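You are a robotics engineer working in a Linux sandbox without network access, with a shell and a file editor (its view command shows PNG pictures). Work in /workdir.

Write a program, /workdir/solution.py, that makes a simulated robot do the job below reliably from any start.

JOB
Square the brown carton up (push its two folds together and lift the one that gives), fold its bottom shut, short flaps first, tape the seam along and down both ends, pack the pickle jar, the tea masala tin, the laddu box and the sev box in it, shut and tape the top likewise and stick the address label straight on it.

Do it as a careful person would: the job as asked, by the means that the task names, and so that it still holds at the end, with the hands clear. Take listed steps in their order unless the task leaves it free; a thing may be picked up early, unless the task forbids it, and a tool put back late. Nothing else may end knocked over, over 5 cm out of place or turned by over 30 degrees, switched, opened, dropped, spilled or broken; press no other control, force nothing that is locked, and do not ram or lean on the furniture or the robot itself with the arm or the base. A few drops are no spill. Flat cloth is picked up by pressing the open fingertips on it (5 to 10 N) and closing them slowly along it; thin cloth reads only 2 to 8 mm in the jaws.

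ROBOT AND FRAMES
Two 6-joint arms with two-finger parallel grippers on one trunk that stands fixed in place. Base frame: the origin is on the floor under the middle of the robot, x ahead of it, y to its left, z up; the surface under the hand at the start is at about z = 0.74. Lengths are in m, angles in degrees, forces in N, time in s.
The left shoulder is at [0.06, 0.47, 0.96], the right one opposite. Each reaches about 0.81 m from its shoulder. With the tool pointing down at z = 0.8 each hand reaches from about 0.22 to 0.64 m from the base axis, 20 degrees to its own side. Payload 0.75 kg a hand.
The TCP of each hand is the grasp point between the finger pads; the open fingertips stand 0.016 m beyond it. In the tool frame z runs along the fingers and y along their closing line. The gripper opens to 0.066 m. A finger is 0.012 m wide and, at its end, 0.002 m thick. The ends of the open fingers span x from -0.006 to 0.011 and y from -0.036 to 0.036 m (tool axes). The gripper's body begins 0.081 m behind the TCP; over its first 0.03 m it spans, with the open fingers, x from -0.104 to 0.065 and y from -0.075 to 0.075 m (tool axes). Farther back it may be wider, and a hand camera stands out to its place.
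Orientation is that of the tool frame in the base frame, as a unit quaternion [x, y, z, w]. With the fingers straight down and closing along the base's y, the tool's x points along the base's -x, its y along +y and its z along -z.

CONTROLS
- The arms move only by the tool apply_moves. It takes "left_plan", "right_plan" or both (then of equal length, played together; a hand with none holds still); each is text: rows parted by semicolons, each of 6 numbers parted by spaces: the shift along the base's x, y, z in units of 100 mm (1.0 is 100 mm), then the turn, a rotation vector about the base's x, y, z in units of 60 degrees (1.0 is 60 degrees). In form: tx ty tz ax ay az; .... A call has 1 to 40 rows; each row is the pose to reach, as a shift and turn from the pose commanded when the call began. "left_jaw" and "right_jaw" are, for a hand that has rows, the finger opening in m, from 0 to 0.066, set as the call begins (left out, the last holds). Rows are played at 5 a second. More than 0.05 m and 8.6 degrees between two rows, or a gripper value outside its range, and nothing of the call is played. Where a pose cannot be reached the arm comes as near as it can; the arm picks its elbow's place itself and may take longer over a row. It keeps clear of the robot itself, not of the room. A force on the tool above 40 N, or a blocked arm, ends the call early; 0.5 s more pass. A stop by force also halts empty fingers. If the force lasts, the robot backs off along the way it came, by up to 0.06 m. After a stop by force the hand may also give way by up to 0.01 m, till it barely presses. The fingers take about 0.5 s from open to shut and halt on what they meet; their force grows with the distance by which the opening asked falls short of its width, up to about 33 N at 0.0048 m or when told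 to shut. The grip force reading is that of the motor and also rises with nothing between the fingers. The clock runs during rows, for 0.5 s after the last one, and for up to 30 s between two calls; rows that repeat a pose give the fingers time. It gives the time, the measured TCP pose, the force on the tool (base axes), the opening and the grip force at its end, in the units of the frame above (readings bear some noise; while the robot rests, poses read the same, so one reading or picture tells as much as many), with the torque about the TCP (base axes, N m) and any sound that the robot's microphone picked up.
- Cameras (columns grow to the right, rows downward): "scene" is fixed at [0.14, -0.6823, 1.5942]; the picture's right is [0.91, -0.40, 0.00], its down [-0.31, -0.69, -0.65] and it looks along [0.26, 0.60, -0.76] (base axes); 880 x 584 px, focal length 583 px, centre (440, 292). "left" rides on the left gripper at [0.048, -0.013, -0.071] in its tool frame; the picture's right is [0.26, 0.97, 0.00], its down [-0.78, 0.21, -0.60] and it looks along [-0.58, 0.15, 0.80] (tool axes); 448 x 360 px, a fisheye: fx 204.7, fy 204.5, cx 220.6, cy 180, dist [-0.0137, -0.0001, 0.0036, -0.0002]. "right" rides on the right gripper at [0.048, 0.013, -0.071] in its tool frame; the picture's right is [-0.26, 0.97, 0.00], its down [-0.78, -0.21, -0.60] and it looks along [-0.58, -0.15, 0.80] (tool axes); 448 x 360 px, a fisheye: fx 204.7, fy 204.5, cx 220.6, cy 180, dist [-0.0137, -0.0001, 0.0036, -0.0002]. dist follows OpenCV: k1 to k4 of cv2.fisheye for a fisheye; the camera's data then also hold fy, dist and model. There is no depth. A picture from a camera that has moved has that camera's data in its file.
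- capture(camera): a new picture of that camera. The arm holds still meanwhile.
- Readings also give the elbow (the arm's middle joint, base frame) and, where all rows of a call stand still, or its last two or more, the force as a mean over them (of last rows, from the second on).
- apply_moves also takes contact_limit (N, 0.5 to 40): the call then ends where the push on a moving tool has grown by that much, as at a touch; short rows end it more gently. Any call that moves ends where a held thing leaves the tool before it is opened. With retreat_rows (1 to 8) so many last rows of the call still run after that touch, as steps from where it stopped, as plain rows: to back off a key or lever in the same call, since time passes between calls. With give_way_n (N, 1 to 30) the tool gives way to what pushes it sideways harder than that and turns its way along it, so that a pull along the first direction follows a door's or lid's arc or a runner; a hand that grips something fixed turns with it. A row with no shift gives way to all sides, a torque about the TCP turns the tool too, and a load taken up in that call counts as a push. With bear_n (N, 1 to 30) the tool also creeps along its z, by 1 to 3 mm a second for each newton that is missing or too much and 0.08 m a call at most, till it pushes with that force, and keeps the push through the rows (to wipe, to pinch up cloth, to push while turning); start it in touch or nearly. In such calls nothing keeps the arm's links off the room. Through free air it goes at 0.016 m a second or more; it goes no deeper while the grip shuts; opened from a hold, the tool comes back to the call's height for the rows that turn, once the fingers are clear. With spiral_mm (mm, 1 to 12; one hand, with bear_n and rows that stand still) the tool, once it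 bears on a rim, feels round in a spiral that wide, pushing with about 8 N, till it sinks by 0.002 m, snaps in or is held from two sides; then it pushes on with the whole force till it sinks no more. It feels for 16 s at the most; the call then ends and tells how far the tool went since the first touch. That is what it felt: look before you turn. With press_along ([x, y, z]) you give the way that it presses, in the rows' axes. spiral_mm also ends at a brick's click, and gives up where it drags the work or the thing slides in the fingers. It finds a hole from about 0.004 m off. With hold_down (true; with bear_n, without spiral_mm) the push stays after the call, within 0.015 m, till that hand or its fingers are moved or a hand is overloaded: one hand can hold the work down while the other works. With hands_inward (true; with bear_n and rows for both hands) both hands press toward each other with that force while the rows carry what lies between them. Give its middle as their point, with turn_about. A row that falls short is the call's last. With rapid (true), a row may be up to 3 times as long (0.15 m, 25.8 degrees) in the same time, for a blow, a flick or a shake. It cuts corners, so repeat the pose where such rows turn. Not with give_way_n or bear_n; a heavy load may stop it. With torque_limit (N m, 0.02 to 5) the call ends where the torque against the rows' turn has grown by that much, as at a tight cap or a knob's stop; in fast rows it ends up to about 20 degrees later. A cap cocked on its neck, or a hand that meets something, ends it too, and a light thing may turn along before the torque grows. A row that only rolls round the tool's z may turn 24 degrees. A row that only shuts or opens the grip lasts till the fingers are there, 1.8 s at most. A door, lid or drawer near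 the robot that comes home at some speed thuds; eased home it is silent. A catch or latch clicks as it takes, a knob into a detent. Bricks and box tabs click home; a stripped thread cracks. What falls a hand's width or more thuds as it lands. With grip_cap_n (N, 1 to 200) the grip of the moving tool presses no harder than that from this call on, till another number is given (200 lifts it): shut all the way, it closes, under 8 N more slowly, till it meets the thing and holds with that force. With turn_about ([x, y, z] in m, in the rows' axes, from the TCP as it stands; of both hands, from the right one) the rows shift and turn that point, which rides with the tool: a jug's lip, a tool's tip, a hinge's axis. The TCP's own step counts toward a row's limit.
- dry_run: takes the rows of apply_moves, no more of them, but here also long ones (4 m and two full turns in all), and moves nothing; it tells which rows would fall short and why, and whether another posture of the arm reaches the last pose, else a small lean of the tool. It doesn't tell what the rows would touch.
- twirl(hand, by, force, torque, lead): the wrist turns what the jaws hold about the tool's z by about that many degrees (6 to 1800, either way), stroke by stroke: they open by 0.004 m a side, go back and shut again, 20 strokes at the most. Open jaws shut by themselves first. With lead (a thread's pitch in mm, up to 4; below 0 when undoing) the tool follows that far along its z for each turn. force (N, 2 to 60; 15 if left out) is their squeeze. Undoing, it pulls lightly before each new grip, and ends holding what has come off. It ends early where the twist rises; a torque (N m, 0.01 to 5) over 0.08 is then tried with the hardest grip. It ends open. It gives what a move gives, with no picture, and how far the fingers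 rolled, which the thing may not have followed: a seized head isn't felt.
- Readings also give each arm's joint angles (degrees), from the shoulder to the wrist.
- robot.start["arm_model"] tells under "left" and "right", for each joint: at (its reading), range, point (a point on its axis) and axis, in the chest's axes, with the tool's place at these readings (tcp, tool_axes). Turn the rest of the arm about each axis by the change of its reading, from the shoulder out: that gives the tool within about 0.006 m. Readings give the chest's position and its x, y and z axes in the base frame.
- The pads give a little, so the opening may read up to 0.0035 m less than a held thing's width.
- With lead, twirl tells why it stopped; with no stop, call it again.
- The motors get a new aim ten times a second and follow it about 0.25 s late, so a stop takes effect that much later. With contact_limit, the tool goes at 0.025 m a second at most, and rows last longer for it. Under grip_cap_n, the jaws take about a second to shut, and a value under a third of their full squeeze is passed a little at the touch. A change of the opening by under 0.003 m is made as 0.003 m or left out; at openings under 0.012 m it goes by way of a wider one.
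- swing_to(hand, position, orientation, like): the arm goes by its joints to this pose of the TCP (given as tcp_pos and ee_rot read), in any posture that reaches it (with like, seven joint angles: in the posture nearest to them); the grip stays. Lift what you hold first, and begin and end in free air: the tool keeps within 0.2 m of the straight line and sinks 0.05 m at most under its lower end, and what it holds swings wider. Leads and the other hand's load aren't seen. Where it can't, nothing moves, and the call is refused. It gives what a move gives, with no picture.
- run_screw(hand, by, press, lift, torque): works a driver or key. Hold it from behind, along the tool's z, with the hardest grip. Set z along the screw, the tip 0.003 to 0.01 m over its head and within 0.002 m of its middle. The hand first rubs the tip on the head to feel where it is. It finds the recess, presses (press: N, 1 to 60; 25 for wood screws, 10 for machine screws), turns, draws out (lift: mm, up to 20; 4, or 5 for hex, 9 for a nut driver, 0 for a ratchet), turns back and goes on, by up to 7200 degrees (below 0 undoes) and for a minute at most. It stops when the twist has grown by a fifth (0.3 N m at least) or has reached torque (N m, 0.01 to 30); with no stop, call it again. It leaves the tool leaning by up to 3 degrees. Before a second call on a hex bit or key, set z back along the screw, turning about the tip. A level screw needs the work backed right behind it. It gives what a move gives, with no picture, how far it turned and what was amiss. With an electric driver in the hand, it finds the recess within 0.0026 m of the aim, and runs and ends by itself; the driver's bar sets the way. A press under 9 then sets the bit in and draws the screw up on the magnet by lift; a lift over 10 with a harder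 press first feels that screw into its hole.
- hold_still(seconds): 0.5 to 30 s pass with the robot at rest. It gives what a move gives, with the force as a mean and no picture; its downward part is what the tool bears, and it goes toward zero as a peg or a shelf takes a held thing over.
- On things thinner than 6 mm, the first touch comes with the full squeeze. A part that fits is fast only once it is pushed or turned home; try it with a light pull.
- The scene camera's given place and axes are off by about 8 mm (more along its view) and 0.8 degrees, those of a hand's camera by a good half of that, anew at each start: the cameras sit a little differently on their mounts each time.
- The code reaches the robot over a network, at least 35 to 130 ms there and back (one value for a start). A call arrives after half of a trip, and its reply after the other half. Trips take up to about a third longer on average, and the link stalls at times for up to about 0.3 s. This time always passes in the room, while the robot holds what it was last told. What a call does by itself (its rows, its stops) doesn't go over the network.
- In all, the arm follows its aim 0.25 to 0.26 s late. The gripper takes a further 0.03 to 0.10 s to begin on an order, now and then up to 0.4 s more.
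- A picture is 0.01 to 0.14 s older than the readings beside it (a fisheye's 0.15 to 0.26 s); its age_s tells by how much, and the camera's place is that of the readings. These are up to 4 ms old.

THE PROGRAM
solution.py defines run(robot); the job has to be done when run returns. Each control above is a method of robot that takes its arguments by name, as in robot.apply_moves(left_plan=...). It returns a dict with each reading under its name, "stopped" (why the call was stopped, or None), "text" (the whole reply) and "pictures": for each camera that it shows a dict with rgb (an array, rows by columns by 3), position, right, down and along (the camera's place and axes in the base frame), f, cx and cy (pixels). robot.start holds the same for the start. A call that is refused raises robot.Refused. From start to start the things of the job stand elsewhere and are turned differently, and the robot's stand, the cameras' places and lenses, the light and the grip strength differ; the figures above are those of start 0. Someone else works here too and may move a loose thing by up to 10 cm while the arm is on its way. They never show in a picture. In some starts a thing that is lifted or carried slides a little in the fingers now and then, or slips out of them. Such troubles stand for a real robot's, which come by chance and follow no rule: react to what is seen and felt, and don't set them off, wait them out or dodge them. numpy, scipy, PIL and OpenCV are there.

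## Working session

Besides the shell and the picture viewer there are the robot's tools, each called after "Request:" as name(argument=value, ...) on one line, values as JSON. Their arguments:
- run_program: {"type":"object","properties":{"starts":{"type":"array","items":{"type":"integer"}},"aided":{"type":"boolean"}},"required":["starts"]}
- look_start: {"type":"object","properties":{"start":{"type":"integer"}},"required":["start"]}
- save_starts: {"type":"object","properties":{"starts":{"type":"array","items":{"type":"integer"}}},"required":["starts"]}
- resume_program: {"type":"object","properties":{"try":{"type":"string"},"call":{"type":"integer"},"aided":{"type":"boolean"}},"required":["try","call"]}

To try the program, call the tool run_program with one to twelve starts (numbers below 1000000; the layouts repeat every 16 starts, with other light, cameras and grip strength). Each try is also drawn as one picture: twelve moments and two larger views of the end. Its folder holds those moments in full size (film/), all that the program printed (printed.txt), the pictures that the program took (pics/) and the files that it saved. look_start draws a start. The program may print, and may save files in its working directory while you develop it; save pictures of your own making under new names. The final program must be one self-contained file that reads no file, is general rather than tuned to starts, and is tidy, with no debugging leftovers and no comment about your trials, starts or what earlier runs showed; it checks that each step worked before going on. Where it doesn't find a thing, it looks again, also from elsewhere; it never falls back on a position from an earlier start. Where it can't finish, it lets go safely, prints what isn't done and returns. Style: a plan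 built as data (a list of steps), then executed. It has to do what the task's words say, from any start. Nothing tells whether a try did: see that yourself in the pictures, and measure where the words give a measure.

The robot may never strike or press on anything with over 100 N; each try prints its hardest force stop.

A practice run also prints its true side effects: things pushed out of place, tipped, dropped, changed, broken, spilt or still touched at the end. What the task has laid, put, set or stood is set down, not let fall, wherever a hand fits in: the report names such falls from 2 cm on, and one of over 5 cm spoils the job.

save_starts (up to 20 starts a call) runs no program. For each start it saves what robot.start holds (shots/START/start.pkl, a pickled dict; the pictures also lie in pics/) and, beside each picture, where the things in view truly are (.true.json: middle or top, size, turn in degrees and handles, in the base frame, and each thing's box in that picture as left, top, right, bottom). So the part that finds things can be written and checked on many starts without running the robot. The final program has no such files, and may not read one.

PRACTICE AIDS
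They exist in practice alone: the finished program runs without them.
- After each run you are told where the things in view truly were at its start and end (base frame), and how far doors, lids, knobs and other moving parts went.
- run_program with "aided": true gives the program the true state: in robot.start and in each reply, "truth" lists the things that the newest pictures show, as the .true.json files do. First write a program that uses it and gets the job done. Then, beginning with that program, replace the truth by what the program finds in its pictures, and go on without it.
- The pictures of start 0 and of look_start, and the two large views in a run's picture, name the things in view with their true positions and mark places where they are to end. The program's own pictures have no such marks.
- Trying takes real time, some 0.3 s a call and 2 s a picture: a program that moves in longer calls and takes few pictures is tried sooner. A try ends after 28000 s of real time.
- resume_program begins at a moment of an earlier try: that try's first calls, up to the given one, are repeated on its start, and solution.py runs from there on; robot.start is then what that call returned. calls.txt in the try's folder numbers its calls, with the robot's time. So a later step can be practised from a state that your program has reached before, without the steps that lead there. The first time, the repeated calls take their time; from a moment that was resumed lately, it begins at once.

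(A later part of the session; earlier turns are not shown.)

```bash
cd /workdir; cat src/c_rig.py src/d_sight.py
```

```text
def friction_band(q):
    """How far each joint's order must lead its angle, in degrees, to move it backward and forward."""
    lever = (np.linalg.norm(UPPER_ARM) * np.sin(np.radians(q[1] + 11.2)) + FOREARM * np.sin(np.radians(q[1] + q[2]))) / 0.55
    half = vec(0.25, 0.4 + 1.0 * lever, 0.55, 0.22, 0.3, 0.2)
    middle = vec(0, -0.6 * lever, 0, 0, 0, 0)
    return middle - half, middle + half


AMPLE, CRAMPED = 0.02, -0.008

# A part of a hand's way: its poses, the opening of its jaws, the things its fingers may meet and those left out of account.
Leg = namedtuple("Leg", "poses width touch ignore", defaults=[(), ()])


class Rig:
    """Moves the two arms along paths given in true coordinates, and takes pictures."""

    def __init__(self, robot):
        self.robot = robot
        self.state = robot.start
        self.errors = {hand: ArmErrors(hand) for hand in HANDS}
        self.aim, self.wish, self.lead = {}, {}, {hand: np.zeros(6) for hand in HANDS}
        self.load = {hand: np.zeros((0, 4)) for hand in HANDS}
        self.solids = {"table": [block((0.7, 0, TABLE - 0.1), (1.04, 2.0, 0.2))],
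                       "trunk": [block((-0.1, 0, 0.63), (0.55, 1.4, 0.41))],
                       "leaflet": [block((0.1, 0, 0.15), (0.2, 0.5, 0.34)).placed(Pose((0.61, 0, TABLE), turn(Y, 30)))]}
        for hand in HANDS:
            self.sync(hand)

    def read(self, hand):
        return Pose(self.state[hand + "_tcp_pos"], Rotation.from_quat(self.state[hand + "_ee_rot"]).as_matrix())

    def joints(self, hand):
        return np.delete(np.array(self.state[hand + "_joint angles"], float), 2)

    def width(self, hand):
        return self.state[hand + "_width"]

    def force(self, hand):
        return np.array(self.state[hand + "_ft_force"], float)

    def pose(self, hand):
        """Where the tool truly is."""
        return self.errors[hand].true_pose(self.read(hand), self.joints(hand))

    def true_joints(self, hand):
        return self.wish[hand] + self.errors[hand].values[:6]

    def goal(self, hand):
        """Where the tool was last told to be."""
        return chain(hand, self.true_joints(hand))[2]

    def sync(self, hand):
        """Takes the arm's present place as the one it was told, so that the next move makes up for the rest."""
        self.wish[hand] = joints_for(hand, self.read(hand))[0]
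        self.aim[hand] = chain(hand, self.wish[hand] + self.lead[hand])[2]

    def move(self, left=None, right=None, speed=0.12, spin=35.0, jaws=None, rest=0, by_joints=False, free=True,
             **options):
        """Takes the hands through waypoints in step with each other.

        free names the hands that end in free air (True: all that move)."""
        ways = {hand: [way] if isinstance(way, Pose) else list(way)
                for hand, way in zip(HANDS, (left, right)) if way is not None}
        free = list(ways) if free is True else free or ()
        for hand in jaws or ():
            ways.setdefault(hand, [self.goal(hand)])
        count = max(len(way) for way in ways.values())
        ways = {hand: [self.goal(hand)] + way + [way[-1]] * (count - len(way)) for hand, way in ways.items()}
        rows = self._orders(self._paced(ways, min(speed / 5, 0.04), min(spin / 5, 7.0), by_joints))
        rows += [rows[-1]] * rest
        options.update({hand + "_jaw": float(np.clip(width, 0, 0.066)) for hand, width in (jaws or {}).items()})
        size = int(np.ceil(len(rows) / np.ceil(len(rows) / 40)))
        for first in range(0, len(rows), size):
            self._play(rows[first:first + size], options)
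        LOG('   mv', self.robot.n, *[(h[0], (self.goal(h).to(self.pose(h)) * np.repeat([1000, 57.3], 3)).round(0).astype(int).tolist(), self.force(h).round(0).astype(int).tolist()) for h in ways])
        for hand in free:
            self.sync(hand)

    def wait(self, seconds):
        self.state = self.robot.hold_still(seconds=seconds)

    def balls(self, hand, angles=None, width=None):
        """The balls that cover an arm and its load at each of a series of true joint angles."""
        angles = [self.true_joints(hand)] if angles is None else angles
        on_tool = np.r_[hand_balls(hand, self.width(hand) if width is None else width), self.load[hand]]
        return np.array([arm_balls(hand, q, on_tool) for q in angles])

    def gaps(self, balls, touch=(), ignore=()):
        """For each set of balls, its least gap to the things in the room. The fingers may touch some of them."""
        least = np.full(len(balls), 1.0)
        for name, solids in self.solids.items():
            part = balls[:, FINGERS:] if name in touch else balls
            for solid in solids if name not in ignore else ():
                least = np.minimum(least, (solid.distance(part[..., :3]) - part[..., 3]).min(1))
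        return least

    def leeway(self, hand, angles):
        """How many degrees true joint angles, and their readings, keep from the joints' limits."""
        both = np.array([angles, angles - self.errors[hand].values[:6]])
        return min((both - JOINT_RANGE[:, 0]).min(), (JOINT_RANGE[:, 1] - both).min())

    def ease(self, hand, poses):
        """The joint angles along poses, and how far they keep from all limits, reckoned as a length."""
        angles, spare = (np.array(part) for part in zip(*(joints_for(hand, pose) for pose in poses)))
        limits = min(self.leeway(hand, angles) - 2, angles[:, 4].min() - 15, 60 - np.abs(np.diff(angles, axis=0)).max(initial=0))
        return angles, min(spare.min() - 0.004, 0.002 * limits)

    def sweep(self, hand, leg):
        return self.balls(hand, self.ease(hand, leg.poses)[0], leg.width)

    def room(self, hand, legs, beside=None):
        """The least gap that an arm keeps along legs: to things, to its own limits and to the balls beside it."""
        least = AMPLE
        for leg in legs:
            angles, slack = self.ease(hand, leg.poses)
            if slack < 0:
                return slack - 0.1
            balls = self.balls(hand, angles, leg.width)
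            least = min(least, slack, self.gaps(balls, leg.touch, leg.ignore).min())
            if beside is not None:
                least = min(least, apart(balls[:, None], beside).min() - 0.012)
        return least - 0.002 * np.abs(angles[:, [3, 5]]).max() / 90

    def ranked(self, hand, options, legs, cost=None, beside=None):
        """A hand's options with their worth, best first. legs(hand, *option) gives the way that one stands for."""
        worths = [self.room(hand, legs(hand, *option), beside) - (cost(*option) if cost else 0) for option in options]
        return [(worths[i], options[i]) for i in np.argsort(worths)[::-1]]

    def choose(self, hand, options, legs, cost=None, beside=None):
        """The option that leaves a hand most room, beside the other arm as it stands or as given."""
        beside = self.balls(other(hand)) if beside is None else beside
        worth, option = self.ranked(hand, list(options), legs, cost, beside)[0]
        LOG('  choose', sys._getframe(1).f_code.co_name, hand, round(worth, 4), option, explain(self, hand, legs(hand, *option), beside))
        if worth < CRAMPED:
            raise Failure(f"the {hand} hand has no room")
        return option

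    def best_pair(self, options, legs, cost=None):
        """The most room that both hands can have, also between them on their last legs, and the options that give it."""
        options = options if isinstance(options, dict) else dict.fromkeys(HANDS, list(options))
        best = [[(worth, option, self.sweep(hand, legs(hand, *option)[-1]))
                 for worth, option in self.ranked(hand, list(options[hand]), legs, cost)[:30]] for hand in HANDS]

        def least(a, b):
            return min(a[0], b[0], apart(a[2], b[2]).min() - 0.012)
        pair = max(product(*best), key=lambda pair: least(*pair) + 0.1 * (pair[0][0] + pair[1][0]))
        LOG('  choose', sys._getframe(2).f_code.co_name, round(least(*pair), 4), [(round(p[0], 4), p[1], explain(self, h, legs(h, *p[1]))) for h, p in zip(HANDS, pair)])
        return least(*pair), {hand: choice[1] for hand, choice in zip(HANDS, pair)}

    def choose_pair(self, options, legs, cost=None):
        room, pair = self.best_pair(options, legs, cost)
        if room < CRAMPED:
            raise Failure("the hands have no room")
        return pair

    def back_off(self, *hands):
        """Takes hands a short way out of what they are at: backward and upward, as far as there is room for that."""
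        def legs(hand, *direction):
            return [Leg([self.goal(hand).shifted(distance * unit(direction)) for distance in (0.02, 0.045)], self.width(hand))]
        ways = {}
        for hand in hands:
            usual = unit(Z - self.goal(hand).R[:, 2])
            directions = [tuple(usual)] + [way for way in product((-1, 0, 1), (-1, 0, 1), (0, 0.5, 1.5)) if any(way)]
            best = self.ranked(hand, directions, legs, lambda *way: -0.01 * unit(way) @ usual, self.balls(other(hand)))[0][1]
            ways[hand] = legs(hand, *best)[0].poses[-1]
        self.move(**ways, speed=0.1)

    def travel(self, left=None, right=None, jaws=None, speed=0.25, spin=42.0, rest=0):
        """Takes the hands through free air to poses, round whatever stands in the way."""
        targets = {hand: pose for hand, pose in zip(HANDS, (left, right)) if pose is not None}
        widths = {hand: (jaws or {}).get(hand, self.width(hand)) for hand in HANDS}
        ends = {hand: (self.true_joints(hand), joints_for(hand, targets[hand])[0] if hand in targets
                       else self.true_joints(hand)) for hand in HANDS}
        for routes in self._routes(ends, widths):
            ways = {hand: [chain(hand, q)[2] for q in routes[hand][1:]] for hand in targets}
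            return self.move(**ways, jaws=jaws, speed=speed, spin=spin, rest=rest, by_joints=True)
        raise Failure("there is no free way for the " + " and ".join(targets) + " arm")

    def _routes(self, ends, widths):
        """Series of joint angles from start to end for both arms that keep clear of everything."""
        dice = np.random.default_rng(0)

        def sweep(hand, route):
            share = np.linspace(0, 1, 13)[:, None]
            return self.balls(hand, np.concatenate([a + share * (b - a) for a, b in zip(route, route[1:])]), widths[hand])

        def clear(gaps, *sweeps):
            gone = np.r_[0, np.cumsum(sum(np.linalg.norm(np.diff(balls[:, 0], axis=0), axis=1) for balls in sweeps))]
            first, last = (min(0.7 * gap, gap - 0.003) for gap in gaps[[0, -1]])
            return (gaps >= np.minimum(np.minimum(first + 0.12 * gone, last + 0.12 * (gone[-1] - gone)), 0.022)).all()

        def detours(hand):
            start, end = ends[hand]
            yield [start, start + (end - start) / 3, end + (start - end) / 3, end]
            if np.abs(end - start).max() > 1.0:
                for size in np.linspace(0.03, 0.25, 150):
                    vias = []
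                    for q, far in ((start, end), (end, start)):
                        pose = chain(hand, q + dice.uniform(0, 0.3) * (far - q) * dice.integers(2))[2]
                        pose = pose.shifted(size * (dice.normal(size=3) * 0.4 + Z * dice.random())).ahead(-size * dice.random())
                        angles, slack = self.ease(hand, [pose])
                        vias += [angles[0]] if slack > 0.004 else []
                    if len(vias) == 2:
                        yield [start, *vias, end]

        found = {hand: [] for hand in HANDS}
        sources = {hand: detours(hand) for hand in HANDS}
        for _ in range(150):
            for hand in HANDS:
                route = next(sources[hand], None)
                balls = None if route is None else sweep(hand, route)
                if route is not None and clear(self.gaps(balls), balls):
                    found[hand].append((route, balls))
                    for partner, others in found[other(hand)][:6]:
                        if clear(apart(balls, others) - 0.015, balls, others):
                            yield {hand: route, other(hand): partner}

    def _paced(self, ways, stride, swing, by_joints):
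        """True joint angles at even paces along the ways."""
        dense = {hand: [way[0]] for hand, way in ways.items()}
        for hand, way in ways.items():
            q = self.true_joints(hand)
            for b in way[1:]:
                start, q = q, joints_for(hand, b)[0]
                parts = np.linspace(0, 1, 25)[1:] if by_joints else [1.0]
                dense[hand] += [chain(hand, start + t * (q - start))[2] if t < 1 else b for t in parts]
        costs = np.max([[max(a.gap(b)[0] / stride, a.gap(b)[1] / swing, 1e-6) for a, b in zip(way, way[1:])]
                        for way in dense.values()], axis=0)
        clock = np.r_[0, np.cumsum(costs)]
        ticks = np.linspace(0, clock[-1], int(np.ceil(clock[-1])) + 1)[1:]
        paces = {hand: [self.true_joints(hand)] for hand in ways}
        for place in np.interp(ticks, clock, np.arange(len(clock))):
            for hand, way in dense.items():
                i = min(int(place), len(way) - 2)
                pose = way[i].nudged((place - i) * way[i].to(way[i + 1]))
                q, spare = joints_for(hand, pose)
                if spare < 0.001 or self.leeway(hand, q) < 0 or np.abs(q - paces[hand][-1]).max() > 45:
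                    LOG('   path', hand, q.round(0), round(spare, 4))
                    raise Failure(f"the {hand} arm can't follow its path")
                paces[hand].append(q)
        return paces

    def _orders(self, paces):
        """Rows of (pose to order, angles wished, lead), with each joint led by what its friction takes."""
        rows = [{hand: (self.aim[hand], self.wish[hand], self.lead[hand]) for hand in paces}]
        for k in range(1, len(next(iter(paces.values())))):
            row = {}
            for hand, angles in paces.items():
                wish = angles[k] - self.errors[hand].values[:6]
                lead = np.clip(rows[-1][hand][2] + 4 * (angles[k] - angles[k - 1]), *friction_band(wish))
                row[hand] = (chain(hand, wish + lead)[2], wish, lead)
            last = rows[-1]
            parts = int(np.max([np.array(last[hand][0].gap(row[hand][0])) / (0.048, 8.3) for hand in row])) + 1
            rows += [{hand: (last[hand][0].nudged(t * last[hand][0].to(row[hand][0])), *row[hand][1:]) for hand in row}
                     for t in np.arange(1, parts + 1) / parts]
        return rows[1:]

    def _play(self, rows, options):
        scale = np.repeat([10.0, 3 / np.pi], 3)
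        plans = {hand + "_plan": ";".join(" ".join(f"{v:.5f}" for v in self.aim[hand].to(row[hand][0]) * scale)
                                          for row in rows) for hand in rows[0]}
        self.state = self.robot.apply_moves(**plans, **options)
        stopped = self.state["stopped"] or ("out of reach" if "out of reach" in self.state["text"] else None)
        for hand, last in rows[-1].items():
            self.aim[hand], self.wish[hand], self.lead[hand] = last
            if stopped:
                self.lead[hand] = np.zeros(6)
                self.sync(hand)
        if stopped:
            raise Failure("a move was stopped: " + stopped)

    def view(self, camera):
        view = View(self.robot.capture(camera=camera)["pictures"][camera])
        if camera in HANDS:
            view.read, view.joints = view.pose, self.joints(camera)
            view.pose = self.errors[camera].true_camera(view.read, view.joints)
        for hand in HANDS:
            q = self.joints(hand) + self.errors[hand].values[:6]
            view.hide(arm_balls(hand, q, hand_balls(hand, self.width(hand))) + (0, 0, 0, 0.004))
        return view


# ---------------------------------------------------------------- finding shapes in pictures

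def colour_maps(rgb):
    """For each colour that things are known by, how well each pixel shows it, from 0 to 1."""
    smooth = cv2.GaussianBlur(rgb.astype(np.float32), (0, 0), 0.7)
    r, g, b = np.moveaxis(np.log(smooth + 8), 2, 0)
    rg, gb = r - g, g - b
    glare = ramp(smooth[..., 0], 240, 254)
    warmth = 1.5 * rg + gb + 0.12 * glare
    return {"card": ramp(warmth, 0.02, 0.56) * ramp(gb, 0.62, 0.4) * ramp(rg, 0.75, 0.5) * ramp(gb, -0.02, 0.08),
            "table": ramp(rg, 0.04, 0.0) * ramp(2 * gb - rg, -0.02, 0.08),
            "red": ramp(rg - 0.8 * np.abs(gb), 0.15, 0.7),
            "orange": ramp(gb, 0.2, 0.75) * ramp(rg + 0.15 * glare, 0.05, 0.25),
            "green": ramp(-rg, 0.12, 0.55) * ramp(gb, -0.05, 0.1),
            "pink": ramp(rg - gb, 0.03, 0.35) * ramp(gb, 0.08, -0.02) * ramp(rg, 0.9, 0.6),
            "blue": ramp(b - r, 0.2, 0.8) * ramp(gb, 0.0, -0.15),
            "white": ramp(smooth.min(2), 90, 230),
            "dark": ramp(smooth[..., 0], 150, 60) * ramp(b - r, -0.15, 0.0),
            "light": np.log(smooth.sum(2) + 40)}


def filled(mask):
    """The mask with each of its patches filled out to its hull, so that print on a thing counts as part of it."""
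    patches = cv2.morphologyEx(mask.astype(np.uint8), cv2.MORPH_CLOSE, np.ones((5, 5), np.uint8))
    for patch in cv2.findContours(patches, cv2.RETR_EXTERNAL, cv2.CHAIN_APPROX_SIMPLE)[0]:
        cv2.fillConvexPoly(patches, cv2.convexHull(patch), 1)
    return patches


def sample(image, pixels):
    return ndimage.map_coordinates(image, [pixels[..., 1], pixels[..., 0]], order=1, mode="nearest")


def placed(marks, pose):
    """Marks (rows of a point, the tangent there and the inward direction) taken into a frame."""
    return np.stack([pose @ marks[:, 0], marks[:, 1] @ pose.R.T, marks[:, 2] @ pose.R.T], 1)


def trace(view, image, marks, reach, kind="fall"):
    """Looks across each mark for a fall of the image toward the outer side, a step either way or a thin valley.

    Returns the pixel found, the normal there and the strength of the find: 0 if there is none, -1 if it is hidden."""
    at = view.project(marks[:, 0])
    tangent = view.project(marks[:, 0] + 0.001 * marks[:, 1]) - at
    tangent /= np.linalg.norm(tangent, axis=1, keepdims=True) + 1e-9
    normal = tangent[:, ::-1] * vec(1, -1)
    inward = view.project(marks[:, 0] + 0.001 * marks[:, 2]) - at
    normal *= np.where((normal * inward).sum(1) > 0, -1.0, 1.0)[:, None]
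    steps = np.arange(-reach - 4, reach + 4.01, 0.5)
    across = at[:, None] + steps[None, :, None] * normal[:, None]
    profile = np.mean([sample(image, across + k * tangent[:, None]) for k in (-2, -1, 0, 1, 2)], axis=0)
    if kind == "valley":
        response = ndimage.gaussian_filter1d(profile, 3.0, order=2, axis=1) * 30
    else:
        response = -ndimage.gaussian_filter1d(profile, 2.0, order=1, axis=1) * 6
        response = np.abs(response) if kind == "step" else response
    weighted = response * (np.abs(steps) <= reach) * (1 - 0.4 * (steps / reach) ** 2)
    best = np.clip(weighted.argmax(1), 1, len(steps) - 2)
    low, mid, high = (response[np.arange(len(best)), best + k] for k in (-1, 0, 1))
    offset = steps[best] + 0.5 * np.clip(0.5 * (low - high) / np.minimum(low - 2 * mid + high, -1e-9), -1, 1)
    found = at + offset[:, None] * normal
    strength = np.where((mid >= low) & (mid >= high) & view.shows(found), np.maximum(mid, 0), 0.0)
    return found, normal, np.where(view.shows(at), strength, -1.0)


def overlap(views, solids):
    """How much of the pictures the solids account for: pixels of their colour count for them, others against."""
    solids = [solid for solid in solids if solid.colour]
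    corners = [solid.corners() for solid in solids]
    colours = list(dict.fromkeys(solid.colour for solid in solids))
    total = 0.0
    for view in views:
        pixels = np.clip(8 * view.project(np.concatenate(corners)) - 4, -3e4, 3e4).astype(np.int32)
        painted = np.zeros(view.evidence(colours[0]).shape, np.uint8)
        for solid, points in zip(solids, np.split(pixels, np.cumsum([len(c) for c in corners]))):
            cv2.fillConvexPoly(painted, cv2.convexHull(points), 1 + colours.index(solid.colour), shift=4)
        total += sum(view.evidence(colour)[painted == 1 + i].sum() for i, colour in enumerate(colours))
    return total


def climb(score, values, steps):
    """Betters the values one at a time, in ever smaller steps."""
    values, best = np.array(values, float), score(values)
    for size in (1.0, 0.5, 0.25, 0.12):
        for _ in range(8):
            before = best
            for move in np.r_[np.diag(steps), -np.diag(steps)] * size:
                trial = score(values + move)
                if trial > best:
                    values, best = values + move, trial
            if best == before:
                break
    return values, best


def edge_finds(view, solids, reach):
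    """Where the picture shows the solids' edges: (solid's index, its marks, pixels, normals, weights) for each."""
    finds = []
    for index, solid in enumerate(solids):
        marks = solid.outline(view.pose.p, 0.008) if solid.colour else []
        if not len(marks):
            continue
        point, tangent, inward = np.moveaxis(placed(marks, solid.pose), 1, 0)
        outward = np.cross(tangent, point - view.pose.p)
        outward *= -np.sign((outward * inward).sum(1, keepdims=True)) / np.linalg.norm(outward, axis=1, keepdims=True)
        rays = point + 0.003 * outward - view.pose.p
        depth = np.linalg.norm(rays, axis=1)
        behind = np.array([each.range(view.pose.p, rays / depth[:, None]) - depth for each in solids])
        alike = behind[[each.colour == solid.colour for each in solids]].min(0)
        for chosen, image, kind, weight in (
                (np.isinf(alike) & (behind.min(0) > -0.01), view.colours[solid.colour], "fall", 1.0),
                (np.isfinite(alike) & (alike > 0.012), view.colours["light"], "step", 0.5)):
            if chosen.any():
                found, normal, strength = trace(view, image, placed(marks[chosen], solid.pose), reach, kind)
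                weights = np.where(strength < 0, np.nan, weight * ramp(strength, 0.03, 0.12))
                finds.append((index, marks[chosen, 0], found, normal, weights))
    return finds


def fit_edges(views, build, values, spread, reaches=(7, 4, 2.5)):
    """Adjusts the values from which solids are built till their edges lie on those in the pictures.

    Returns them, with the share of the edges in sight that were found in place."""
    first, values = np.array(values, float), np.array(values, float)
    for reach in reaches:
        finds = [edge_finds(view, build(values), reach) for view in views]
        if not all(finds):
            return values, 0.0
        found, normal, weights = ([np.concatenate([f[k] for f in each]) for each in finds] for k in (2, 3, 4))
        weights = np.concatenate(weights)

        def gaps(trial):
            solids = build(trial)
            return np.concatenate([
                ((view.project(np.concatenate([solids[f[0]].pose @ f[1] for f in each])) - pixels) * normals).sum(1)
                for view, each, pixels, normals in zip(views, finds, found, normal)])
        values = least_squares(lambda trial: np.r_[gaps(trial) * np.nan_to_num(weights), (trial - first) / spread],
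                               values, loss="cauchy", f_scale=reach / 3, x_scale=spread, max_nfev=8).x
    in_place = (np.abs(gaps(values)) < 2.0) & (weights > 0.2)
    return values, in_place.sum() / max(np.isfinite(weights).sum(), 12)
```

```bash
cd /workdir; cat src/f_carton.py src/g_things.py src/h_job.py
```

```text
# ---------------------------------------------------------------- the erected carton

WALLS = ("near", "far", "left", "right")
FLAPS = tuple(wall + " flap" for wall in WALLS)
PANELS = WALLS + FLAPS + tuple(wall + " foot" for wall in WALLS)
HINGES = vec(0.048, 0.048, 0.044, 0.044)
PANEL_HALVES = np.array([(span / 2 + BOARD / 2, BOARD / 2, hinge) for span, hinge in zip((LENGTH, LENGTH, WIDTH, WIDTH), HINGES)]
                        + [(span / 2 - 0.003, BOARD / 2, FLAP / 2) for span in (LENGTH, LENGTH, WIDTH, WIDTH)] * 2)


class Carton(namedtuple("Carton", "x y yaw corner near far left right roll under lift", defaults=[0.0] * 7)):
    """The carton on the table. Its x runs along it toward the robot's right, its z toward the end being worked on.

    corner is the angle between two walls (90: square); near, far, left and right are the angles of the flaps at the
    working end and under is that of the other four (90: shut). With a roll of 0 it stands, working end up; with
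    one of 90 it lies, that end toward the robot."""

    def but(self, **changes):
        return self._replace(**changes)

    def toward(self, end, share):
        return Carton(*(np.array(self) + share * (np.array(end) - np.array(self))))

    def flipped(self):
        """The same lying carton, reckoned from its other end."""
        return Carton(self.x, self.y, self.yaw, 180 - self.corner, *[self.under] * 4, self.roll + 180, 90.0)

    @cached_property
    def _panels(self):
        """The middles and axes of walls and flaps in the carton's frame; y points out of a panel's outer face."""
        c, s = cos_sin(self.corner)
        out = np.array([-Y, Y, (-s, c, 0), (s, -c, 0)])
        along = out[:, [1, 0, 2]] * (1, -1, 0)
        walls = np.array([(-c * WIDTH, -s * WIDTH, 0), (c * WIDTH, s * WIDTH, 0), -X * LENGTH, X * LENGTH]) / 2 + out * BOARD / 2
        middles, axes = [walls], [np.stack([along, out, np.tile(Z, (4, 1))], 2)]
        for end, angles in ((Z, self[4:8]), (-Z, [self.under] * 4)):
            c, s = cos_sin(np.array(angles)[:, None])
            middles.append(walls + HINGES[:, None] * end + FLAP / 2 * (end * c - out * s))
            axes.append(np.stack([along * end[2], out * c + end * s, end * c - out * s], 2))
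        return np.concatenate(middles), np.concatenate(axes)

    @cached_property
    def pose(self):
        R = turn(Z, self.yaw) @ turn(X, self.roll)
        middles, axes = self._panels
        lowest = (middles @ R[2] - (np.abs(R[2] @ axes) * PANEL_HALVES).sum(1)).min()
        return Pose((self.x, self.y, TABLE + self.lift - lowest), R)

    @property
    def top(self):
        """The frame in the middle of the working end, on the level of the long flaps' hinges."""
        return self.pose.ahead(HINGES[0])

    def panel(self, name):
        return self.pose @ Pose(*(part[PANELS.index(name)] for part in self._panels))

    def flap(self, wall, angle=None):
        """The frame on the hinge of a flap of the working end, z toward its free edge."""
        return (self if angle is None else self.but(**{wall: angle})).panel(wall + " flap").ahead(-FLAP / 2)

    def solids(self):
        middles, axes = self._panels
        return [Solid(Pose(p, R), half, colour="card") for p, R, half in zip(self.pose @ middles, self.pose.R @ axes, PANEL_HALVES)]

    def points(self):
        """Points spread over all its panels."""
        grid = np.array(list(product(np.linspace(-1, 1, 7), [0], np.linspace(-1, 1, 4))))
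        return np.concatenate([solid.pose @ (grid * solid.half) for solid in self.solids()])


def track_carton(views, *guesses):
    """The carton as the pictures show it, starting from the likeliest of the guesses, and how well it fits."""
    steps = vec(0.02, 0.02, 8, 8, 20, 20, 20, 20)

    def search(guess):
        def score(values):
            strain = np.abs((values - guess[:8]) / steps) @ (0, 0, 0, 4, 4, 4, 4, 4)
            return overlap(views, Carton(*values, *guess[8:]).solids()) - strain
        spot = climb(lambda values: score(np.r_[values, guess[3:8]]), guess[:3], steps[:3])[0]
        values, best = climb(score, np.r_[spot, guess[3:8]], steps)
        return best, Carton(*values, *guess[8:])
    rough = max(search(guess) for guess in guesses)[1]
    values, quality = fit_edges(views, lambda values: Carton(*values, *rough[8:]).solids(), rough[:8], steps / 3)
    return Carton(*values, *rough[8:]), quality


# ---------------------------------------------------------------- the other things

JAR, TIN, LADDU, SEV = GOODS = ("pickle jar", "tea masala tin", "laddu box", "sev box")
GUN, LABEL = "tape gun", "address label"
TRAY = TABLE + 0.004
LABEL_SIZE = vec(0.114, 0.076, 0.0006)

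# The hand that looks after a thing, the height of its frame at rest, the turns it may have and its parts from the bottom up.
Thing = namedtuple("Thing", "hand level yaws parts")
THINGS = {
    JAR: Thing("left", TRAY + 0.036, [0], [drum((0, 0, 0), 0.026, 0.072), drum((0, 0, 0.029), 0.0225, 0.014, "red")]),
    TIN: Thing("left", TRAY + 0.035, [0], [drum((0, 0, 0), 0.028, 0.07), drum((0, 0, 0.03), 0.028, 0.01, "green")]),
    LADDU: Thing("left", TRAY + 0.02, [0, 60, 120], [block((0, 0, 0), (0.05, 0.085, 0.04), "pink")]),
    SEV: Thing("left", TRAY + 0.0225, [0, 60, 120], [block((0, 0, 0), (0.045, 0.08, 0.045), "blue")]),
    GUN: Thing("right", TABLE + 0.029, [-30, -10, 10, 30], [
        block((-0.062, 0.005, 0), (0.15, 0.05, 0.058)), block((-0.232, 0.033, 0), (0.12, 0.022, 0.035), "red"),
        drum((-0.109, 0.055, 0), 0.052, 0.048, "orange"), drum((-0.109, 0.055, 0.0245), 0.037, 0.002, "red")]),
    LABEL: Thing("right", TABLE + 0.075, [-30, -10, 10, 30], [
        block((0.026, 0, -0.038), (0.118, 0.12, 0.074), "dark"), block((0, 0, 0), LABEL_SIZE, "white")]),
}
ZONES = {"left": ((0.46, 0.33), (0.2, 0.26)), "right": ((0.48, -0.38), (0.26, 0.26))}


def parts_at(name, pose):
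    return [part.placed(pose) for part in THINGS[name].parts]


def find_thing(views, name, near=None):
    """Where a thing rests, near a pose or anywhere on its side of the table, and how well it fits there."""
    thing = THINGS[name]

    def build(values):
        return parts_at(name, flat_pose(*values, thing.level))

    def score(values):
        return overlap(views, build(values))
    middle, half = (near.p, (0.12, 0.12)) if near else ZONES[thing.hand]
    grid = product(*(middle[i] + np.arange(-half[i], half[i] + 0.001, 0.02) for i in (0, 1)), thing.yaws)
    rough = max((climb(score, start, (0.015, 0.015, 15)) for start in sorted(grid, key=score)[-4:]), key=lambda c: c[1])[0]
    values, quality = fit_edges(views, build, rough, vec(0.01, 0.01, 10))
    return flat_pose(*values, thing.level), quality


def find_held(view, name, expected, spread):
    """The pose of a thing in the hand, given how far it may have shifted and turned in its own axes."""
    def pose(values):
        return expected @ Pose().nudged(values)
    rough = climb(lambda values: overlap([view], parts_at(name, pose(values))) - 3 * np.sum((values / spread) ** 2),
                  np.zeros(6), spread)[0]
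    values, quality = fit_edges([view], lambda values: parts_at(name, pose(values)), rough, spread)
    return pose(values), quality


def find_table_edge(views):
    """A point of the table's front edge and the direction from it across the table."""
    edge = []
    for view in views:
        table, points = from_above(view, view.colours["table"] * (1 - view.hidden), TABLE, (0.29, 0.0), (0.13, 0.4), 0.004)
        seen = from_above(view, 1.0 - view.hidden, TABLE, (0.29, 0.0), (0.13, 0.4), 0.004)[0] > 0.99
        for column, shown, line in zip(table.T > 0.5, seen.T, points.swapaxes(0, 1)):
            first = int(np.argmax(np.convolve(column, np.ones(5), "valid") == 5))
            if first > 3 and shown[first - 4:first].all():
                edge.append(line[first])
    if len(edge) < 20:
        return None
    edge = np.array(edge)
    lines = [Pose(point, turn(Z, yaw)) for point in edge[::4] for yaw in np.arange(-20, 20.1, 2)]
    return max(lines, key=lambda line: (np.abs((edge - line.p) @ line.R[:, 0]) < 0.005).sum())


# ---------------------------------------------------------------- what is known, and looking

class Job(Rig):
    """The rig together with what is known of the things round it."""

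    def __init__(self, robot):
        super().__init__(robot)
        self.mounts = {hand: self.read(hand).inv() @ View(robot.start["pictures"][hand]).pose for hand in HANDS}
        self.carton = self.edge = None
        self.places = {}
        self.held = {}
        self.attempt = 0

    def note_carton(self, carton):
        self.carton = carton
        self.solids.update({name: [solid] for name, solid in zip(PANELS, carton.solids())})

    def note_thing(self, name, pose):
        self.places[name] = pose
        self.solids[name] = parts_at(name, pose)

    def note_held(self, hand, name, grip, balls):
        """Takes note of a thing in a hand: the tool's pose in the thing's frame, and balls that cover the thing."""
        self.held[hand] = (name, grip)
        self.load[hand] = np.c_[grip.inv() @ balls[:, :3], balls[:, 3]]
        if name != LABEL:
            self.solids.pop(name, None)

    def note_let_go(self, hand):
        self.held.pop(hand, None)
        self.load[hand] = np.zeros((0, 4))

    def carton_room(self, carton):
        """The least gap between the carton, were it so, and the things round it or the edge of the table."""
        points = carton.points()
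        gaps = [solid.distance(points).min() for name, solids in self.solids.items()
                if name not in PANELS + ("table",) for solid in solids]
        feet = points[points[:, 2] < TABLE + 0.008]
        return min(gaps + list((feet - self.edge.p) @ self.edge.R[:, 0] + 0.04))

    def vantage(self, hand, target, azimuth, dip, distance, beside=None):
        """A tool pose from which the hand's camera sees a target, looking about that way and that far down."""
        def legs(hand, swing, rise, roll, further):
            R = turn(Z, azimuth + swing) @ turn(Y, dip + rise) @ turn(X, roll)
            camera = tool(target - (distance + further) * R[:, 0], R[:, 0], -R[:, 2]) @ Pose(R=turn(X, -22))
            return [Leg([camera @ self.mounts[hand].inv()], 0.066)]
        options = product((0, -20, 20), (0, -12, 12), range(-150, 151, 30), (0, 0.05))
        option = self.choose(hand, options, legs, lambda swing, rise, roll, further: 1e-4 * (abs(swing) + abs(rise)) + 0.05 * further, beside)
        return legs(hand, *option)[0].poses[0]

    def peek(self, hand, target, azimuth, dip, distance):
        self.travel(**{hand: self.vantage(hand, target, azimuth, dip, distance)}, jaws={hand: 0.066}, rest=2)
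        return self.view(hand)

    def look(self, *guesses):
        """Looks at the carton with both hands, if need be from several sides, and takes note of how it is."""
        guesses = guesses or (self.carton,)
        self.note_carton(guesses[0])
        target, views = self.carton.pose.p + 0.02 * Z, []
        for swing, dip, distance in ((0, 52, 0.28), (20, 65, 0.3), (-20, 42, 0.33)):
            poses, beside = {}, np.array([[(0, 0, 0, 0)]])
            for hand in HANDS:
                azimuth = heading(target - shoulder(hand)) - SIDE[hand] * swing
                poses[hand] = self.vantage(hand, target, azimuth, dip, distance, beside)
                beside = self.sweep(hand, Leg([poses[hand]], 0.066))
            self.travel(**poses, jaws=dict.fromkeys(HANDS, 0.066), rest=2)
            views += [self.view(hand) for hand in HANDS]
            carton, quality = track_carton(views, *guesses)
            if quality > 0.55:
                self.note_carton(carton)
                return carton
        raise Failure("the carton can't be made out")

    def scan(self, hand):
        """Pictures that between them show a hand's side of the table."""
        targets = [vec(*ZONES[hand][0], TABLE + 0.04) + shift * X for shift in (-0.06, 0.09)]
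        return [self.peek(hand, target, heading(target - shoulder(hand)), 75, 0.3) for target in targets]

    def find(self, name):
        """Looks for a thing close up where it was, else on its whole side of the table, and takes note of it."""
        hand = THINGS[name].hand
        for dip in (75, 60, 85):
            near = self.places[name]
            target = near @ THINGS[name].parts[-1].pose.p
            pose, quality = find_thing([self.peek(hand, target, heading(target - shoulder(hand)), dip, 0.2)], name, near)
            if quality < 0.4:
                pose, quality = find_thing(self.scan(hand), name)
            if quality > 0.3:
                self.note_thing(name, pose)
                if pose.gap(near)[0] < 0.04:
                    return pose
        raise Failure(f"the {name} can't be found")

    def confirm(self, name):
        """Makes sure, from where the hand is, that a thing still rests where it did. Returns its pose."""
        known = self.places[name]
        pose, quality = find_thing([self.view(THINGS[name].hand)], name, known)
        shift, angle = pose.gap(known)
        if quality < 0.35 or shift > 0.02:
            raise Failure(f"the {name} isn't where it was")
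        pose = pose if angle < 20 else Pose(pose.p, known.R)
        self.note_thing(name, pose)
        return pose

    def confirm_carton(self, *hands):
        """Makes sure, from where the hands are, that the carton is still where it was."""
        carton, quality = track_carton([self.view(hand) for hand in hands], self.carton)
        if quality < 0.35 or carton.pose.gap(self.carton.pose)[0] > 0.015:
            raise Failure("the carton isn't where it was")
        self.note_carton(carton)

    def park(self, *hands):
        away = [hand for hand in hands if self.goal(hand).gap(parked(hand))[0] > 0.03]
        if away:
            self.travel(**{hand: parked(hand) for hand in away})


def attitudes(out, leans, sways=(-30, -15, 0, 15, 30), rolls=range(0, 360, 45)):
    """Options for a hand that points down: the way out, its lean toward that and across it, and its roll."""
    return list(product([heading(out)], leans, sways, rolls))


def attitude(azimuth, lean, sway, roll):
    return turn(Z, azimuth) @ turn(X, -sway) @ turn(Y, lean) @ turn(Z, roll) @ turn(Y, 180)


def tips_at(point, R):
    """The tool's pose with the middle of its fingertips at a point."""
    return Pose(point, R).ahead(-0.016)


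def calibrate(job):
    """Looks at the flat carton from many sides with both hands, and so learns its place and the arms' errors."""
    rough, score = max((search_flat(job.view(camera)) for camera in ("scene", "right")), key=lambda find: find[1])
    sightings, views = [], []
    for hand in HANDS[::-1]:
        job.park(other(hand))
        for pose in survey_poses(hand, rough.p, job.mounts[hand], 7):
            job.move(**{hand: pose}, speed=0.2, spin=40, by_joints=True, rest=2)
            views.append((hand, job.view(hand)))
            sightings += filter(None, [sight_flat(views[-1][1], hand)])
    if min(sum(sighting["hand"] == hand for sighting in sightings) for hand in HANDS) < 4:
        raise Failure("the flat carton can't be made out")
    errors, flat, misfits = solve_errors(sightings, sightings[-1]["rough"])
    LOG('calibrated', flat.p, heading(flat.R[:, 0]), misfits.round(1), [errors[h].values for h in HANDS])
    if (misfits > 8).sum() > 2:
        raise Failure("the pictures of the flat carton don't agree")
    job.errors = errors
    for hand, view in views:
        view.pose = errors[hand].true_camera(view.read, view.joints)
    job.edge = find_table_edge([view for _, view in views])
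    if job.edge is None:
        raise Failure("the edge of the table can't be made out")
    job.note_carton(Carton(*flat.p[:2], heading(flat.R[:, 0]), 2.0, roll=90.0))


def survey(job):
    """Finds the goods, the tape gun and the label."""
    for hand in HANDS:
        views = job.scan(hand)
        for name in (name for name, thing in THINGS.items() if thing.hand == hand):
            pose, quality = find_thing(views, name)
            job.note_thing(name, pose)
            if quality < 0.4:
                job.find(name)
```

```bash
cd /workdir; cat src/k_flaps.py src/l_tape.py src/z_plan.py
```

```text
# ---------------------------------------------------------------- folding the flaps

# Where a fingertip goes: the flap's angle, the distance from its hinge and the height over the middle of its board.
RAISE = ((0, 0.055, 0.006), (8, 0.055, 0.006))
FOLD_SHORT = RAISE + ((35, 0.055, 0.006), (60, 0.048, 0.006), (90, 0.035, 0.006), (110, 0.034, 0.004), (126, 0.034, 0.001))
FOLD_OVER_GOODS = FOLD_SHORT[:5] + ((95, 0.034, 0.004), (100, 0.034, 0.001))
FOLD_LONG = RAISE + ((40, 0.055, 0.006), (65, 0.05, 0.006), (90, 0.04, 0.004), (90, 0.04, 0.001))
SPREAD = ((30, 0.092, -0.006), (28, 0.06, -0.006), (0, 0.052, -0.006), (-30, 0.05, -0.006), (-60, 0.048, -0.006),
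          (-90, 0.045, -0.006))


def stroke(carton, wall, stops, along, *form):
    """A hand's way through stops. One that folds a flap inward starts just outside its free edge."""
    if stops[0] == RAISE[0]:
        c, s = cos_sin(min(getattr(carton, wall), 0))
        stops = ((0, 0.05 * c, 0.024 - FLAP * s),) + stops
    R = attitude(*form)
    return [tips_at(carton.flap(wall, angle) @ vec(along, height, radius), R).ahead(0.004) for angle, radius, height in stops]


def stroke_options(carton, wall, alongs, leans, rolls=range(0, 360, 45)):
    return [(along, *form) for along in alongs for form in attitudes(carton.panel(wall).R[:, 1], leans, rolls=rolls)]


def push_flaps(job, walls, stops, leans, width, seconds, back):
    """Both hands push opposite flaps through their stops, hold them there and go back through some of the stops."""
    carton = job.carton
    walls, stops = dict(zip(HANDS, walls)), dict(zip(HANDS, stops))
    moving = [wall + " flap" for wall in walls.values()]

    def legs(hand, *option):
        way = stroke(carton, walls[hand], stops[hand], *option)
        return [Leg(way[:1], width), Leg(way, width, PANELS, moving)]
    rolls = (0, 180) if width else range(0, 360, 45)
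    alongs = (-0.02, 0.0, 0.02) if "far" in walls.values() else [0.0]
    options = job.choose_pair({hand: stroke_options(carton, walls[hand], alongs, leans, rolls) for hand in HANDS}, legs,
                              lambda along, *form: 0.2 * abs(along))
    ways = {hand: stroke(carton, walls[hand], stops[hand], *options[hand]) for hand in HANDS}
    job.travel(**{hand: ways[hand][0] for hand in HANDS}, jaws=dict.fromkeys(HANDS, width), rest=1)
    job.move(**{hand: ways[hand][1:] for hand in HANDS}, speed=0.06, free=False)
    job.wait(seconds)
    job.move(**{hand: [way[i] for i in back] + [way[back[-1]].ahead(-0.05)] for hand, way in ways.items()}, speed=0.1)
    return job.look(carton.but(**{walls[hand]: 0.58 * stops[hand][-1][0] for hand in HANDS}), carton)


def fold_short_flaps(job):
    left = FOLD_OVER_GOODS if job.carton.under else FOLD_SHORT
    carton = push_flaps(job, ("left", "right"), (left, FOLD_SHORT), (-5, 5, 15, 25), 0.0, 6, (5, 4))
    if min(carton.left, carton.right) < 48:
        raise Failure("the short flaps don't stay folded")


def spread_flaps(job, *walls):
    carton = push_flaps(job, walls, (SPREAD, SPREAD), (-10, 0, 10, 20, 30), 0.066, 2, (4, 3))
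    if max(getattr(carton, wall) for wall in walls) > -30:
        raise Failure("the flaps don't stay spread")


def raise_flaps(job, *walls):
    carton = push_flaps(job, walls, (RAISE, RAISE), (-15, -5, 5, 15, 25), 0.066, 2, (1,))
    if min(getattr(carton, wall) for wall in walls) < -28:
        raise Failure("the flaps don't stay up")


def wedge(carton, tilt, sway, flip, across):
    """The way of the open right hand that holds both short flaps down, one by a tip and one by a flank."""
    R = turn(X, sway) @ turn(Y, tilt)
    return [carton.top @ tool(vec(x, across, z) + R @ vec(0.034, 0, 0.016), R @ -Z, R @ X * flip)
            for x, z in ((-0.062, 0.085), (-0.062, 0.04), (-0.049, -0.007))]


def push_long_flap(job, hand, wall, alongs):
    """Pushes a long flap shut and keeps the finger on it. Returns the way back."""
    def legs(hand, *option):
        return [Leg(stroke(job.carton, wall, FOLD_LONG, *option), 0.0, PANELS, [wall + " flap"])]
    options = stroke_options(job.carton, wall, alongs, (5, 15, 25, 35))
    way = legs(hand, *job.choose(hand, options, legs, lambda along, *form: 0.1 * abs(along)))[0].poses
    job.travel(**{hand: way[0]}, jaws={hand: 0.0}, rest=1)
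    job.move(**{hand: way[1:]}, speed=0.06, rest=1, free=False)
    job.note_carton(job.carton.but(**{wall: 90.0}))
    return way[5:1:-1] + [way[2].ahead(-0.03)]


def fold_long_flaps(job):
    """With the short flaps held down, the far flap is brought over them; then both long flaps are creased shut."""
    if min(job.carton.left, job.carton.right) < 48:
        fold_short_flaps(job)
    carton = job.carton
    arc = [carton.toward(carton.but(far=38.0), share) for share in np.linspace(0, 1, 3)]

    def legs(hand, *option):
        if hand == "right":
            return [Leg(wedge(carton, *option), 0.066, ignore=("left flap", "right flap"))]
        grips = [pinch(step, "far", *option) for step in arc]
        return [Leg([grips[0].ahead(-0.04), grips[0]], 0.03, ignore=("far flap", "left flap", "right flap")),
                Leg(grips, 0.004, ignore=("far flap", "left flap", "right flap"))]
    job.note_carton(arc[-1])
    options = job.choose_pair({"left": product(range(-60, 61, 15), (1, -1), (-0.08, -0.06, -0.04)),
                               "right": product((24, 28), range(-30, 31, 10), (1, -1), (-0.02, -0.01, 0))}, legs)
    job.note_carton(carton)
    grips = [pinch(step, "far", *options["left"]) for step in arc]
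    holding = wedge(carton, *options["right"])
    job.travel(left=grips[0].ahead(-0.04), right=holding[0], jaws={"left": 0.03, "right": 0.066}, rest=1)
    job.move(left=grips[0], speed=0.05, rest=1)
    job.move(jaws={"left": 0.0}, rest=4, free=False)
    if job.width("left") < 0.0012:
        raise Failure("the far flap was missed")
    job.move(right=holding[1:], speed=0.06, rest=1, free=False)
    job.move(left=grips[1:], spin=20, rest=1, free=False)
    job.move(right=holding[1::-1], speed=0.08)
    job.note_carton(arc[-1].but(left=88.0, right=88.0))
    right = push_long_flap(job, "right", "near", (0.02, 0.0, -0.02, -0.04))
    job.move(left=grips[1], jaws={"left": 0.03}, rest=1)
    job.move(left=grips[1].ahead(-0.085))
    job.note_carton(job.carton.but(far=19.0))
    left = push_long_flap(job, "left", "far", (0.0, -0.02, -0.04, -0.06))
    job.wait(6)
    job.move(left=left, right=right, speed=0.08)
    carton = job.look(carton.but(near=51.0, far=51.0, left=80.0, right=80.0))
    if min(carton.near, carton.far) < 40:
        raise Failure("the long flaps don't stay folded")


# ---------------------------------------------------------------- taping

# The gun's frame lies on its roller's axis, x toward its nose. In the hand its nose sinks till its tail finds a rest.
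GUN_GRIP = tool(vec(-0.19, 0.033, -0.004), turn(Y, -48) @ -Z, -Y)
SUNK_GRIP = Pose().turned(Y, 7.5, about=GUN_GRIP.p).shifted(0.008 * X).inv() @ GUN_GRIP
GUN_BALLS = np.array([(0, 0, z, 0.014) for z in (-0.014, 0.014)] + [(-0.037, 0.005, z, 0.022) for z in (-0.008, 0.008)]
                     + [(-0.109 + 0.028 * c, 0.055 + 0.028 * s, 0, 0.031) for c, s in map(cos_sin, range(0, 360, 60))]
                     + [(x, 0.005, -0.015, 0.018) for x in (-0.07, -0.1, -0.13, -0.16)]
                     + [(x, 0.033, 0, 0.018) for x in (-0.18, -0.21, -0.245, -0.277)])

# Where the roller is sent, along the seam and above the hinges, and the gun's lean. What lies inside the carton gives the push.
TO_FIRST_END = ((0.14, -0.04, -12),)
UP_FIRST_END = ((0.12, -0.04, -12), (0.08, -0.04, -12), (0.08, -0.046, -12), (0.08, -0.006, -12), (0.122, -0.012, -10))
ONTO_SEAM = ((0.125, 0.024, -3), (0.09, 0.024, 3), (0.09, 0.003, 5), (0.04, 0.003, 10))
ALONG_SEAM = ((0.0, 0.003, 20), (-0.05, 0.002, 32), (-0.1, 0.002, 42))
DOWN_LAST_END = ((-0.11, 0.024, 50), (-0.138, 0.018, 60), (-0.135, -0.012, 65), (-0.12, -0.012, 65), (-0.096, 0.003, 65),
                 (-0.096, -0.04, 65))
CUT = ((-0.106, -0.048, 50), (-0.111, -0.05, 38), (-0.115, -0.05, 28), (-0.15, -0.05, 38))


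def gun_way(carton, stops, grip):
    poses = []
    for x, z, lean in stops:
        nose = turn(Y, -lean) @ -Z
        poses.append(carton.top @ Pose((x, 0, z), np.column_stack([nose, np.cross(-Y, nose), -Y])) @ grip)
    return poses


def pressing(carton, x, y, heights, *form):
    """A hand's way down onto a point of the carton's top."""
    return [tips_at(carton.top @ vec(x, y, z), attitude(*form)) for z in heights]


def bring_to_tape(job):
    """Carries the carton to where the gun can be led over its whole seam and down both ends."""
    start = job.carton
    stops = TO_FIRST_END + ONTO_SEAM[::3] + ALONG_SEAM[1:2] + DOWN_LAST_END[1::2] + CUT[3:]

    def worth(carton):
        room = min(job.carton_room(carton), AMPLE)
        if room > 0:
            job.note_carton(carton)
            job.note_let_go("right")
            room = min(room, job.room("right", [Leg([job.places[GUN] @ GUN_GRIP], 0.05, ignore=(GUN, "table"))]))
            job.load["right"] = np.c_[SUNK_GRIP.inv() @ GUN_BALLS[:, :3], GUN_BALLS[:, 3]]
            room = min(room, job.room("right", [Leg(gun_way(carton, stops, SUNK_GRIP), 0.022, ignore=PANELS + (GUN,))]))
        return min(room, 0.015) - 0.05 * np.hypot(carton.x - 0.375, carton.y + 0.06)
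    end = max((start.but(x=x, y=y, yaw=yaw, left=0.0, right=0.0) for x, y, yaw in product(
        np.arange(0.33, 0.43, 0.015), np.arange(-0.11, 0.04, 0.02), range(-50, -19, 6))), key=worth)
    LOG('  station', np.round(end[:3], 3), round(worth(end), 4))
    job.note_let_go("right")
    job.note_carton(start)
    carry(job, end)


def take_gun(job):
    place = job.find(GUN)
    grip = place @ GUN_GRIP
    job.travel(right=grip.shifted(0.07 * Z), jaws={"right": 0.05}, rest=2)
    place = job.confirm(GUN)
    grip = place @ GUN_GRIP
    job.move(right=grip.shifted(0.03 * Z), rest=1)
    job.move(right=grip, speed=0.05, rest=1)
    job.move(jaws={"right": 0.0}, rest=5, free=False)
    if not 0.017 < job.width("right") < 0.027:
        raise Failure("the gun's handle was missed")
    job.note_held("right", GUN, SUNK_GRIP, GUN_BALLS)
    job.move(right=grip.shifted(0.07 * Z), speed=0.06)


def gun_in_hand(job):
    """The tool's pose in the frame of the gun that it holds, as its camera shows it."""
    expected = job.pose("right") @ job.held["right"][1].inv()
    pose, quality = find_held(job.view("right"), GUN, expected, vec(0.008, 0.002, 0.02, 0.01, 0.1, 0.01))
    if job.width("right") < 0.015:
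        raise Failure("the gun has slipped out of the hand")
    if quality > 0.4:
        job.note_held("right", GUN, pose.inv() @ job.pose("right"), GUN_BALLS)
    return job.held["right"][1]


def put_gun_back(job):
    slid = (job.held["right"][1].p - GUN_GRIP.p) * (1, 0, 0)
    grip = job.places[GUN] @ GUN_GRIP.shifted(slid)
    job.travel(right=grip.shifted(0.07 * Z), speed=0.15, spin=30)
    job.move(right=grip, speed=0.04, rest=1, free=False)
    job.move(jaws={"right": 0.055}, rest=3)
    job.note_let_go("right")
    job.note_thing(GUN, job.places[GUN])
    job.move(right=grip.shifted(0.08 * Z))


def tape_seam(job):
    """Lays one strip up one end, along the seam and down the other end, while the left hand holds the carton."""
    carton = job.carton
    shut = carton.but(near=90.0, far=90.0, left=90.0, right=90.0)

    def lead(stops, free=False):
        job.move(right=gun_way(carton, stops, job.held["right"][1]), speed=0.05, spin=20, rest=1, free=free)

    def sweep(stops):
        return job.sweep("right", Leg(gun_way(carton, stops, job.held["right"][1]), 0.022))
    take_gun(job)
    job.travel(right=gun_way(carton, TO_FIRST_END, SUNK_GRIP)[0], speed=0.15, spin=30, rest=2)
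    gun_in_hand(job)

    def hold(hand, x, *form):
        return [Leg(pressing(carton, x, 0, (0.075, 0.03, 0.0), *form), 0.066, PANELS, FLAPS)]
    forms = attitudes(-carton.top.R[:, 0], (20, 30, 40, 50), [0], (0, 180))
    x, *form = job.choose("left", [(x, *form) for x in (-0.01, -0.03) for form in forms], hold,
                          beside=sweep(UP_FIRST_END[-2:] + ONTO_SEAM))
    holding = pressing(carton, x, 0, (0.075, 0.03, -0.012), *form)
    job.travel(left=holding[0], jaws={"left": 0.066}, rest=1)
    job.move(left=holding[1:], speed=0.05, rest=1, free=False)
    job.note_carton(shut)
    lead(TO_FIRST_END, free=True)
    lead(UP_FIRST_END)
    lead(ONTO_SEAM)

    def anchor(hand, x, *form):
        return [Leg(pressing(carton, x, 0.052, (0.04, 0.004), *form), 0.0, PANELS)]
    forms = attitudes(carton.top.R[:, 1], (15, 30, 45), (-40, -20, 0, 20, 40))
    x, *form = job.choose("left", [(x, *form) for x in (-0.04, 0.0, 0.04) for form in forms], anchor,
                          beside=sweep(ONTO_SEAM[-1:] + ALONG_SEAM + DOWN_LAST_END[1::2] + CUT[2:3]))
    anchoring = pressing(carton, x, 0.052, (0.04, 0.01, -0.012), *form)
    job.move(left=holding[1], speed=0.06)
    job.travel(left=anchoring[0], jaws={"left": 0.0}, speed=0.15)
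    job.move(left=anchoring[1:], speed=0.05, rest=1, free=False)
    for stops in (ALONG_SEAM, DOWN_LAST_END, CUT):
        lead(stops)
    job.move(left=anchoring[0])
    job.park("left")
    job.back_off("right")
    put_gun_back(job)
    carton = job.look(shut, carton)
    if min(carton.near, carton.far) < 80:
        raise Failure("the tape doesn't hold the flaps shut")
    job.note_carton(carton.but(near=90.0, far=90.0, left=90.0, right=90.0))
    check_tape(job)


def check_tape(job):
    top = job.carton.top
    for hand, end in (("left", -1), ("right", 1)):
        job.peek(hand, top @ vec(end * 0.109, 0, -0.02), job.carton.yaw + (end > 0) * 130 - (end < 0) * 15, 45, 0.2)


# ---------------------------------------------------------------- the plan

def close_end(end):
    return [(f"bring the carton to the tape gun for its {end}", bring_to_tape),
            (f"fold the {end}'s short flaps", fold_short_flaps),
            (f"fold the {end}'s long flaps", fold_long_flaps),
            (f"tape the {end}", tape_seam)]


PLAN = [("find the flat carton", calibrate),
        ("find the other things", survey),
        ("square the carton up", square_up),
        ("stand it bottom up", stand_up),
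        *close_end("bottom"),
        ("tip the carton over", tip_over),
        ("stand it on its bottom", stand_up),
        ("spread the short flaps", spread_flaps, "left", "right"),
        ("spread the long flaps", spread_flaps, "far", "near"),
        *[(f"pack the {name}", pack, name) for name in GOODS],
        ("see that all is packed", check_packing),
        ("raise the long flaps", raise_flaps, "far", "near"),
        ("raise the short flaps", raise_flaps, "left", "right"),
        *close_end("top"),
        ("stick the label on", stick_label),
        ("take the hands away", Job.park, *HANDS)]


def withdraw(job):
    """Puts back what the hands hold and takes them clear of everything."""
    for hand in HANDS:
        job.sync(hand)
    job.park(*HANDS)


def carry_out(job, step, *arguments):
    """Does a step, starting afresh if it fails. Returns what stood in the way in the end, if anything."""
    for job.attempt in range(4):
        try:
            if job.attempt:
                withdraw(job)
                if job.carton:
                    job.look()
            step(job, *arguments)
            return None
        except (Failure, job.robot.Refused) as failure:
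            trouble = failure
            print("trouble:", trouble)
    return trouble


def give_up(job, trouble, index):
    try:
        withdraw(job)
    except (Failure, job.robot.Refused) as failure:
        print("The hands could not be taken away:", failure)
    print(f"Stopped, as {trouble}. Not done:", "; ".join(words for words, *_ in PLAN[index:]))


def run(robot):
    job = Job(robot)
    for index, (_, *step) in enumerate(PLAN):
        trouble = carry_out(job, *step)
        if trouble:
            return give_up(job, trouble, index)
    print("The carton is packed, taped and labelled.")
```

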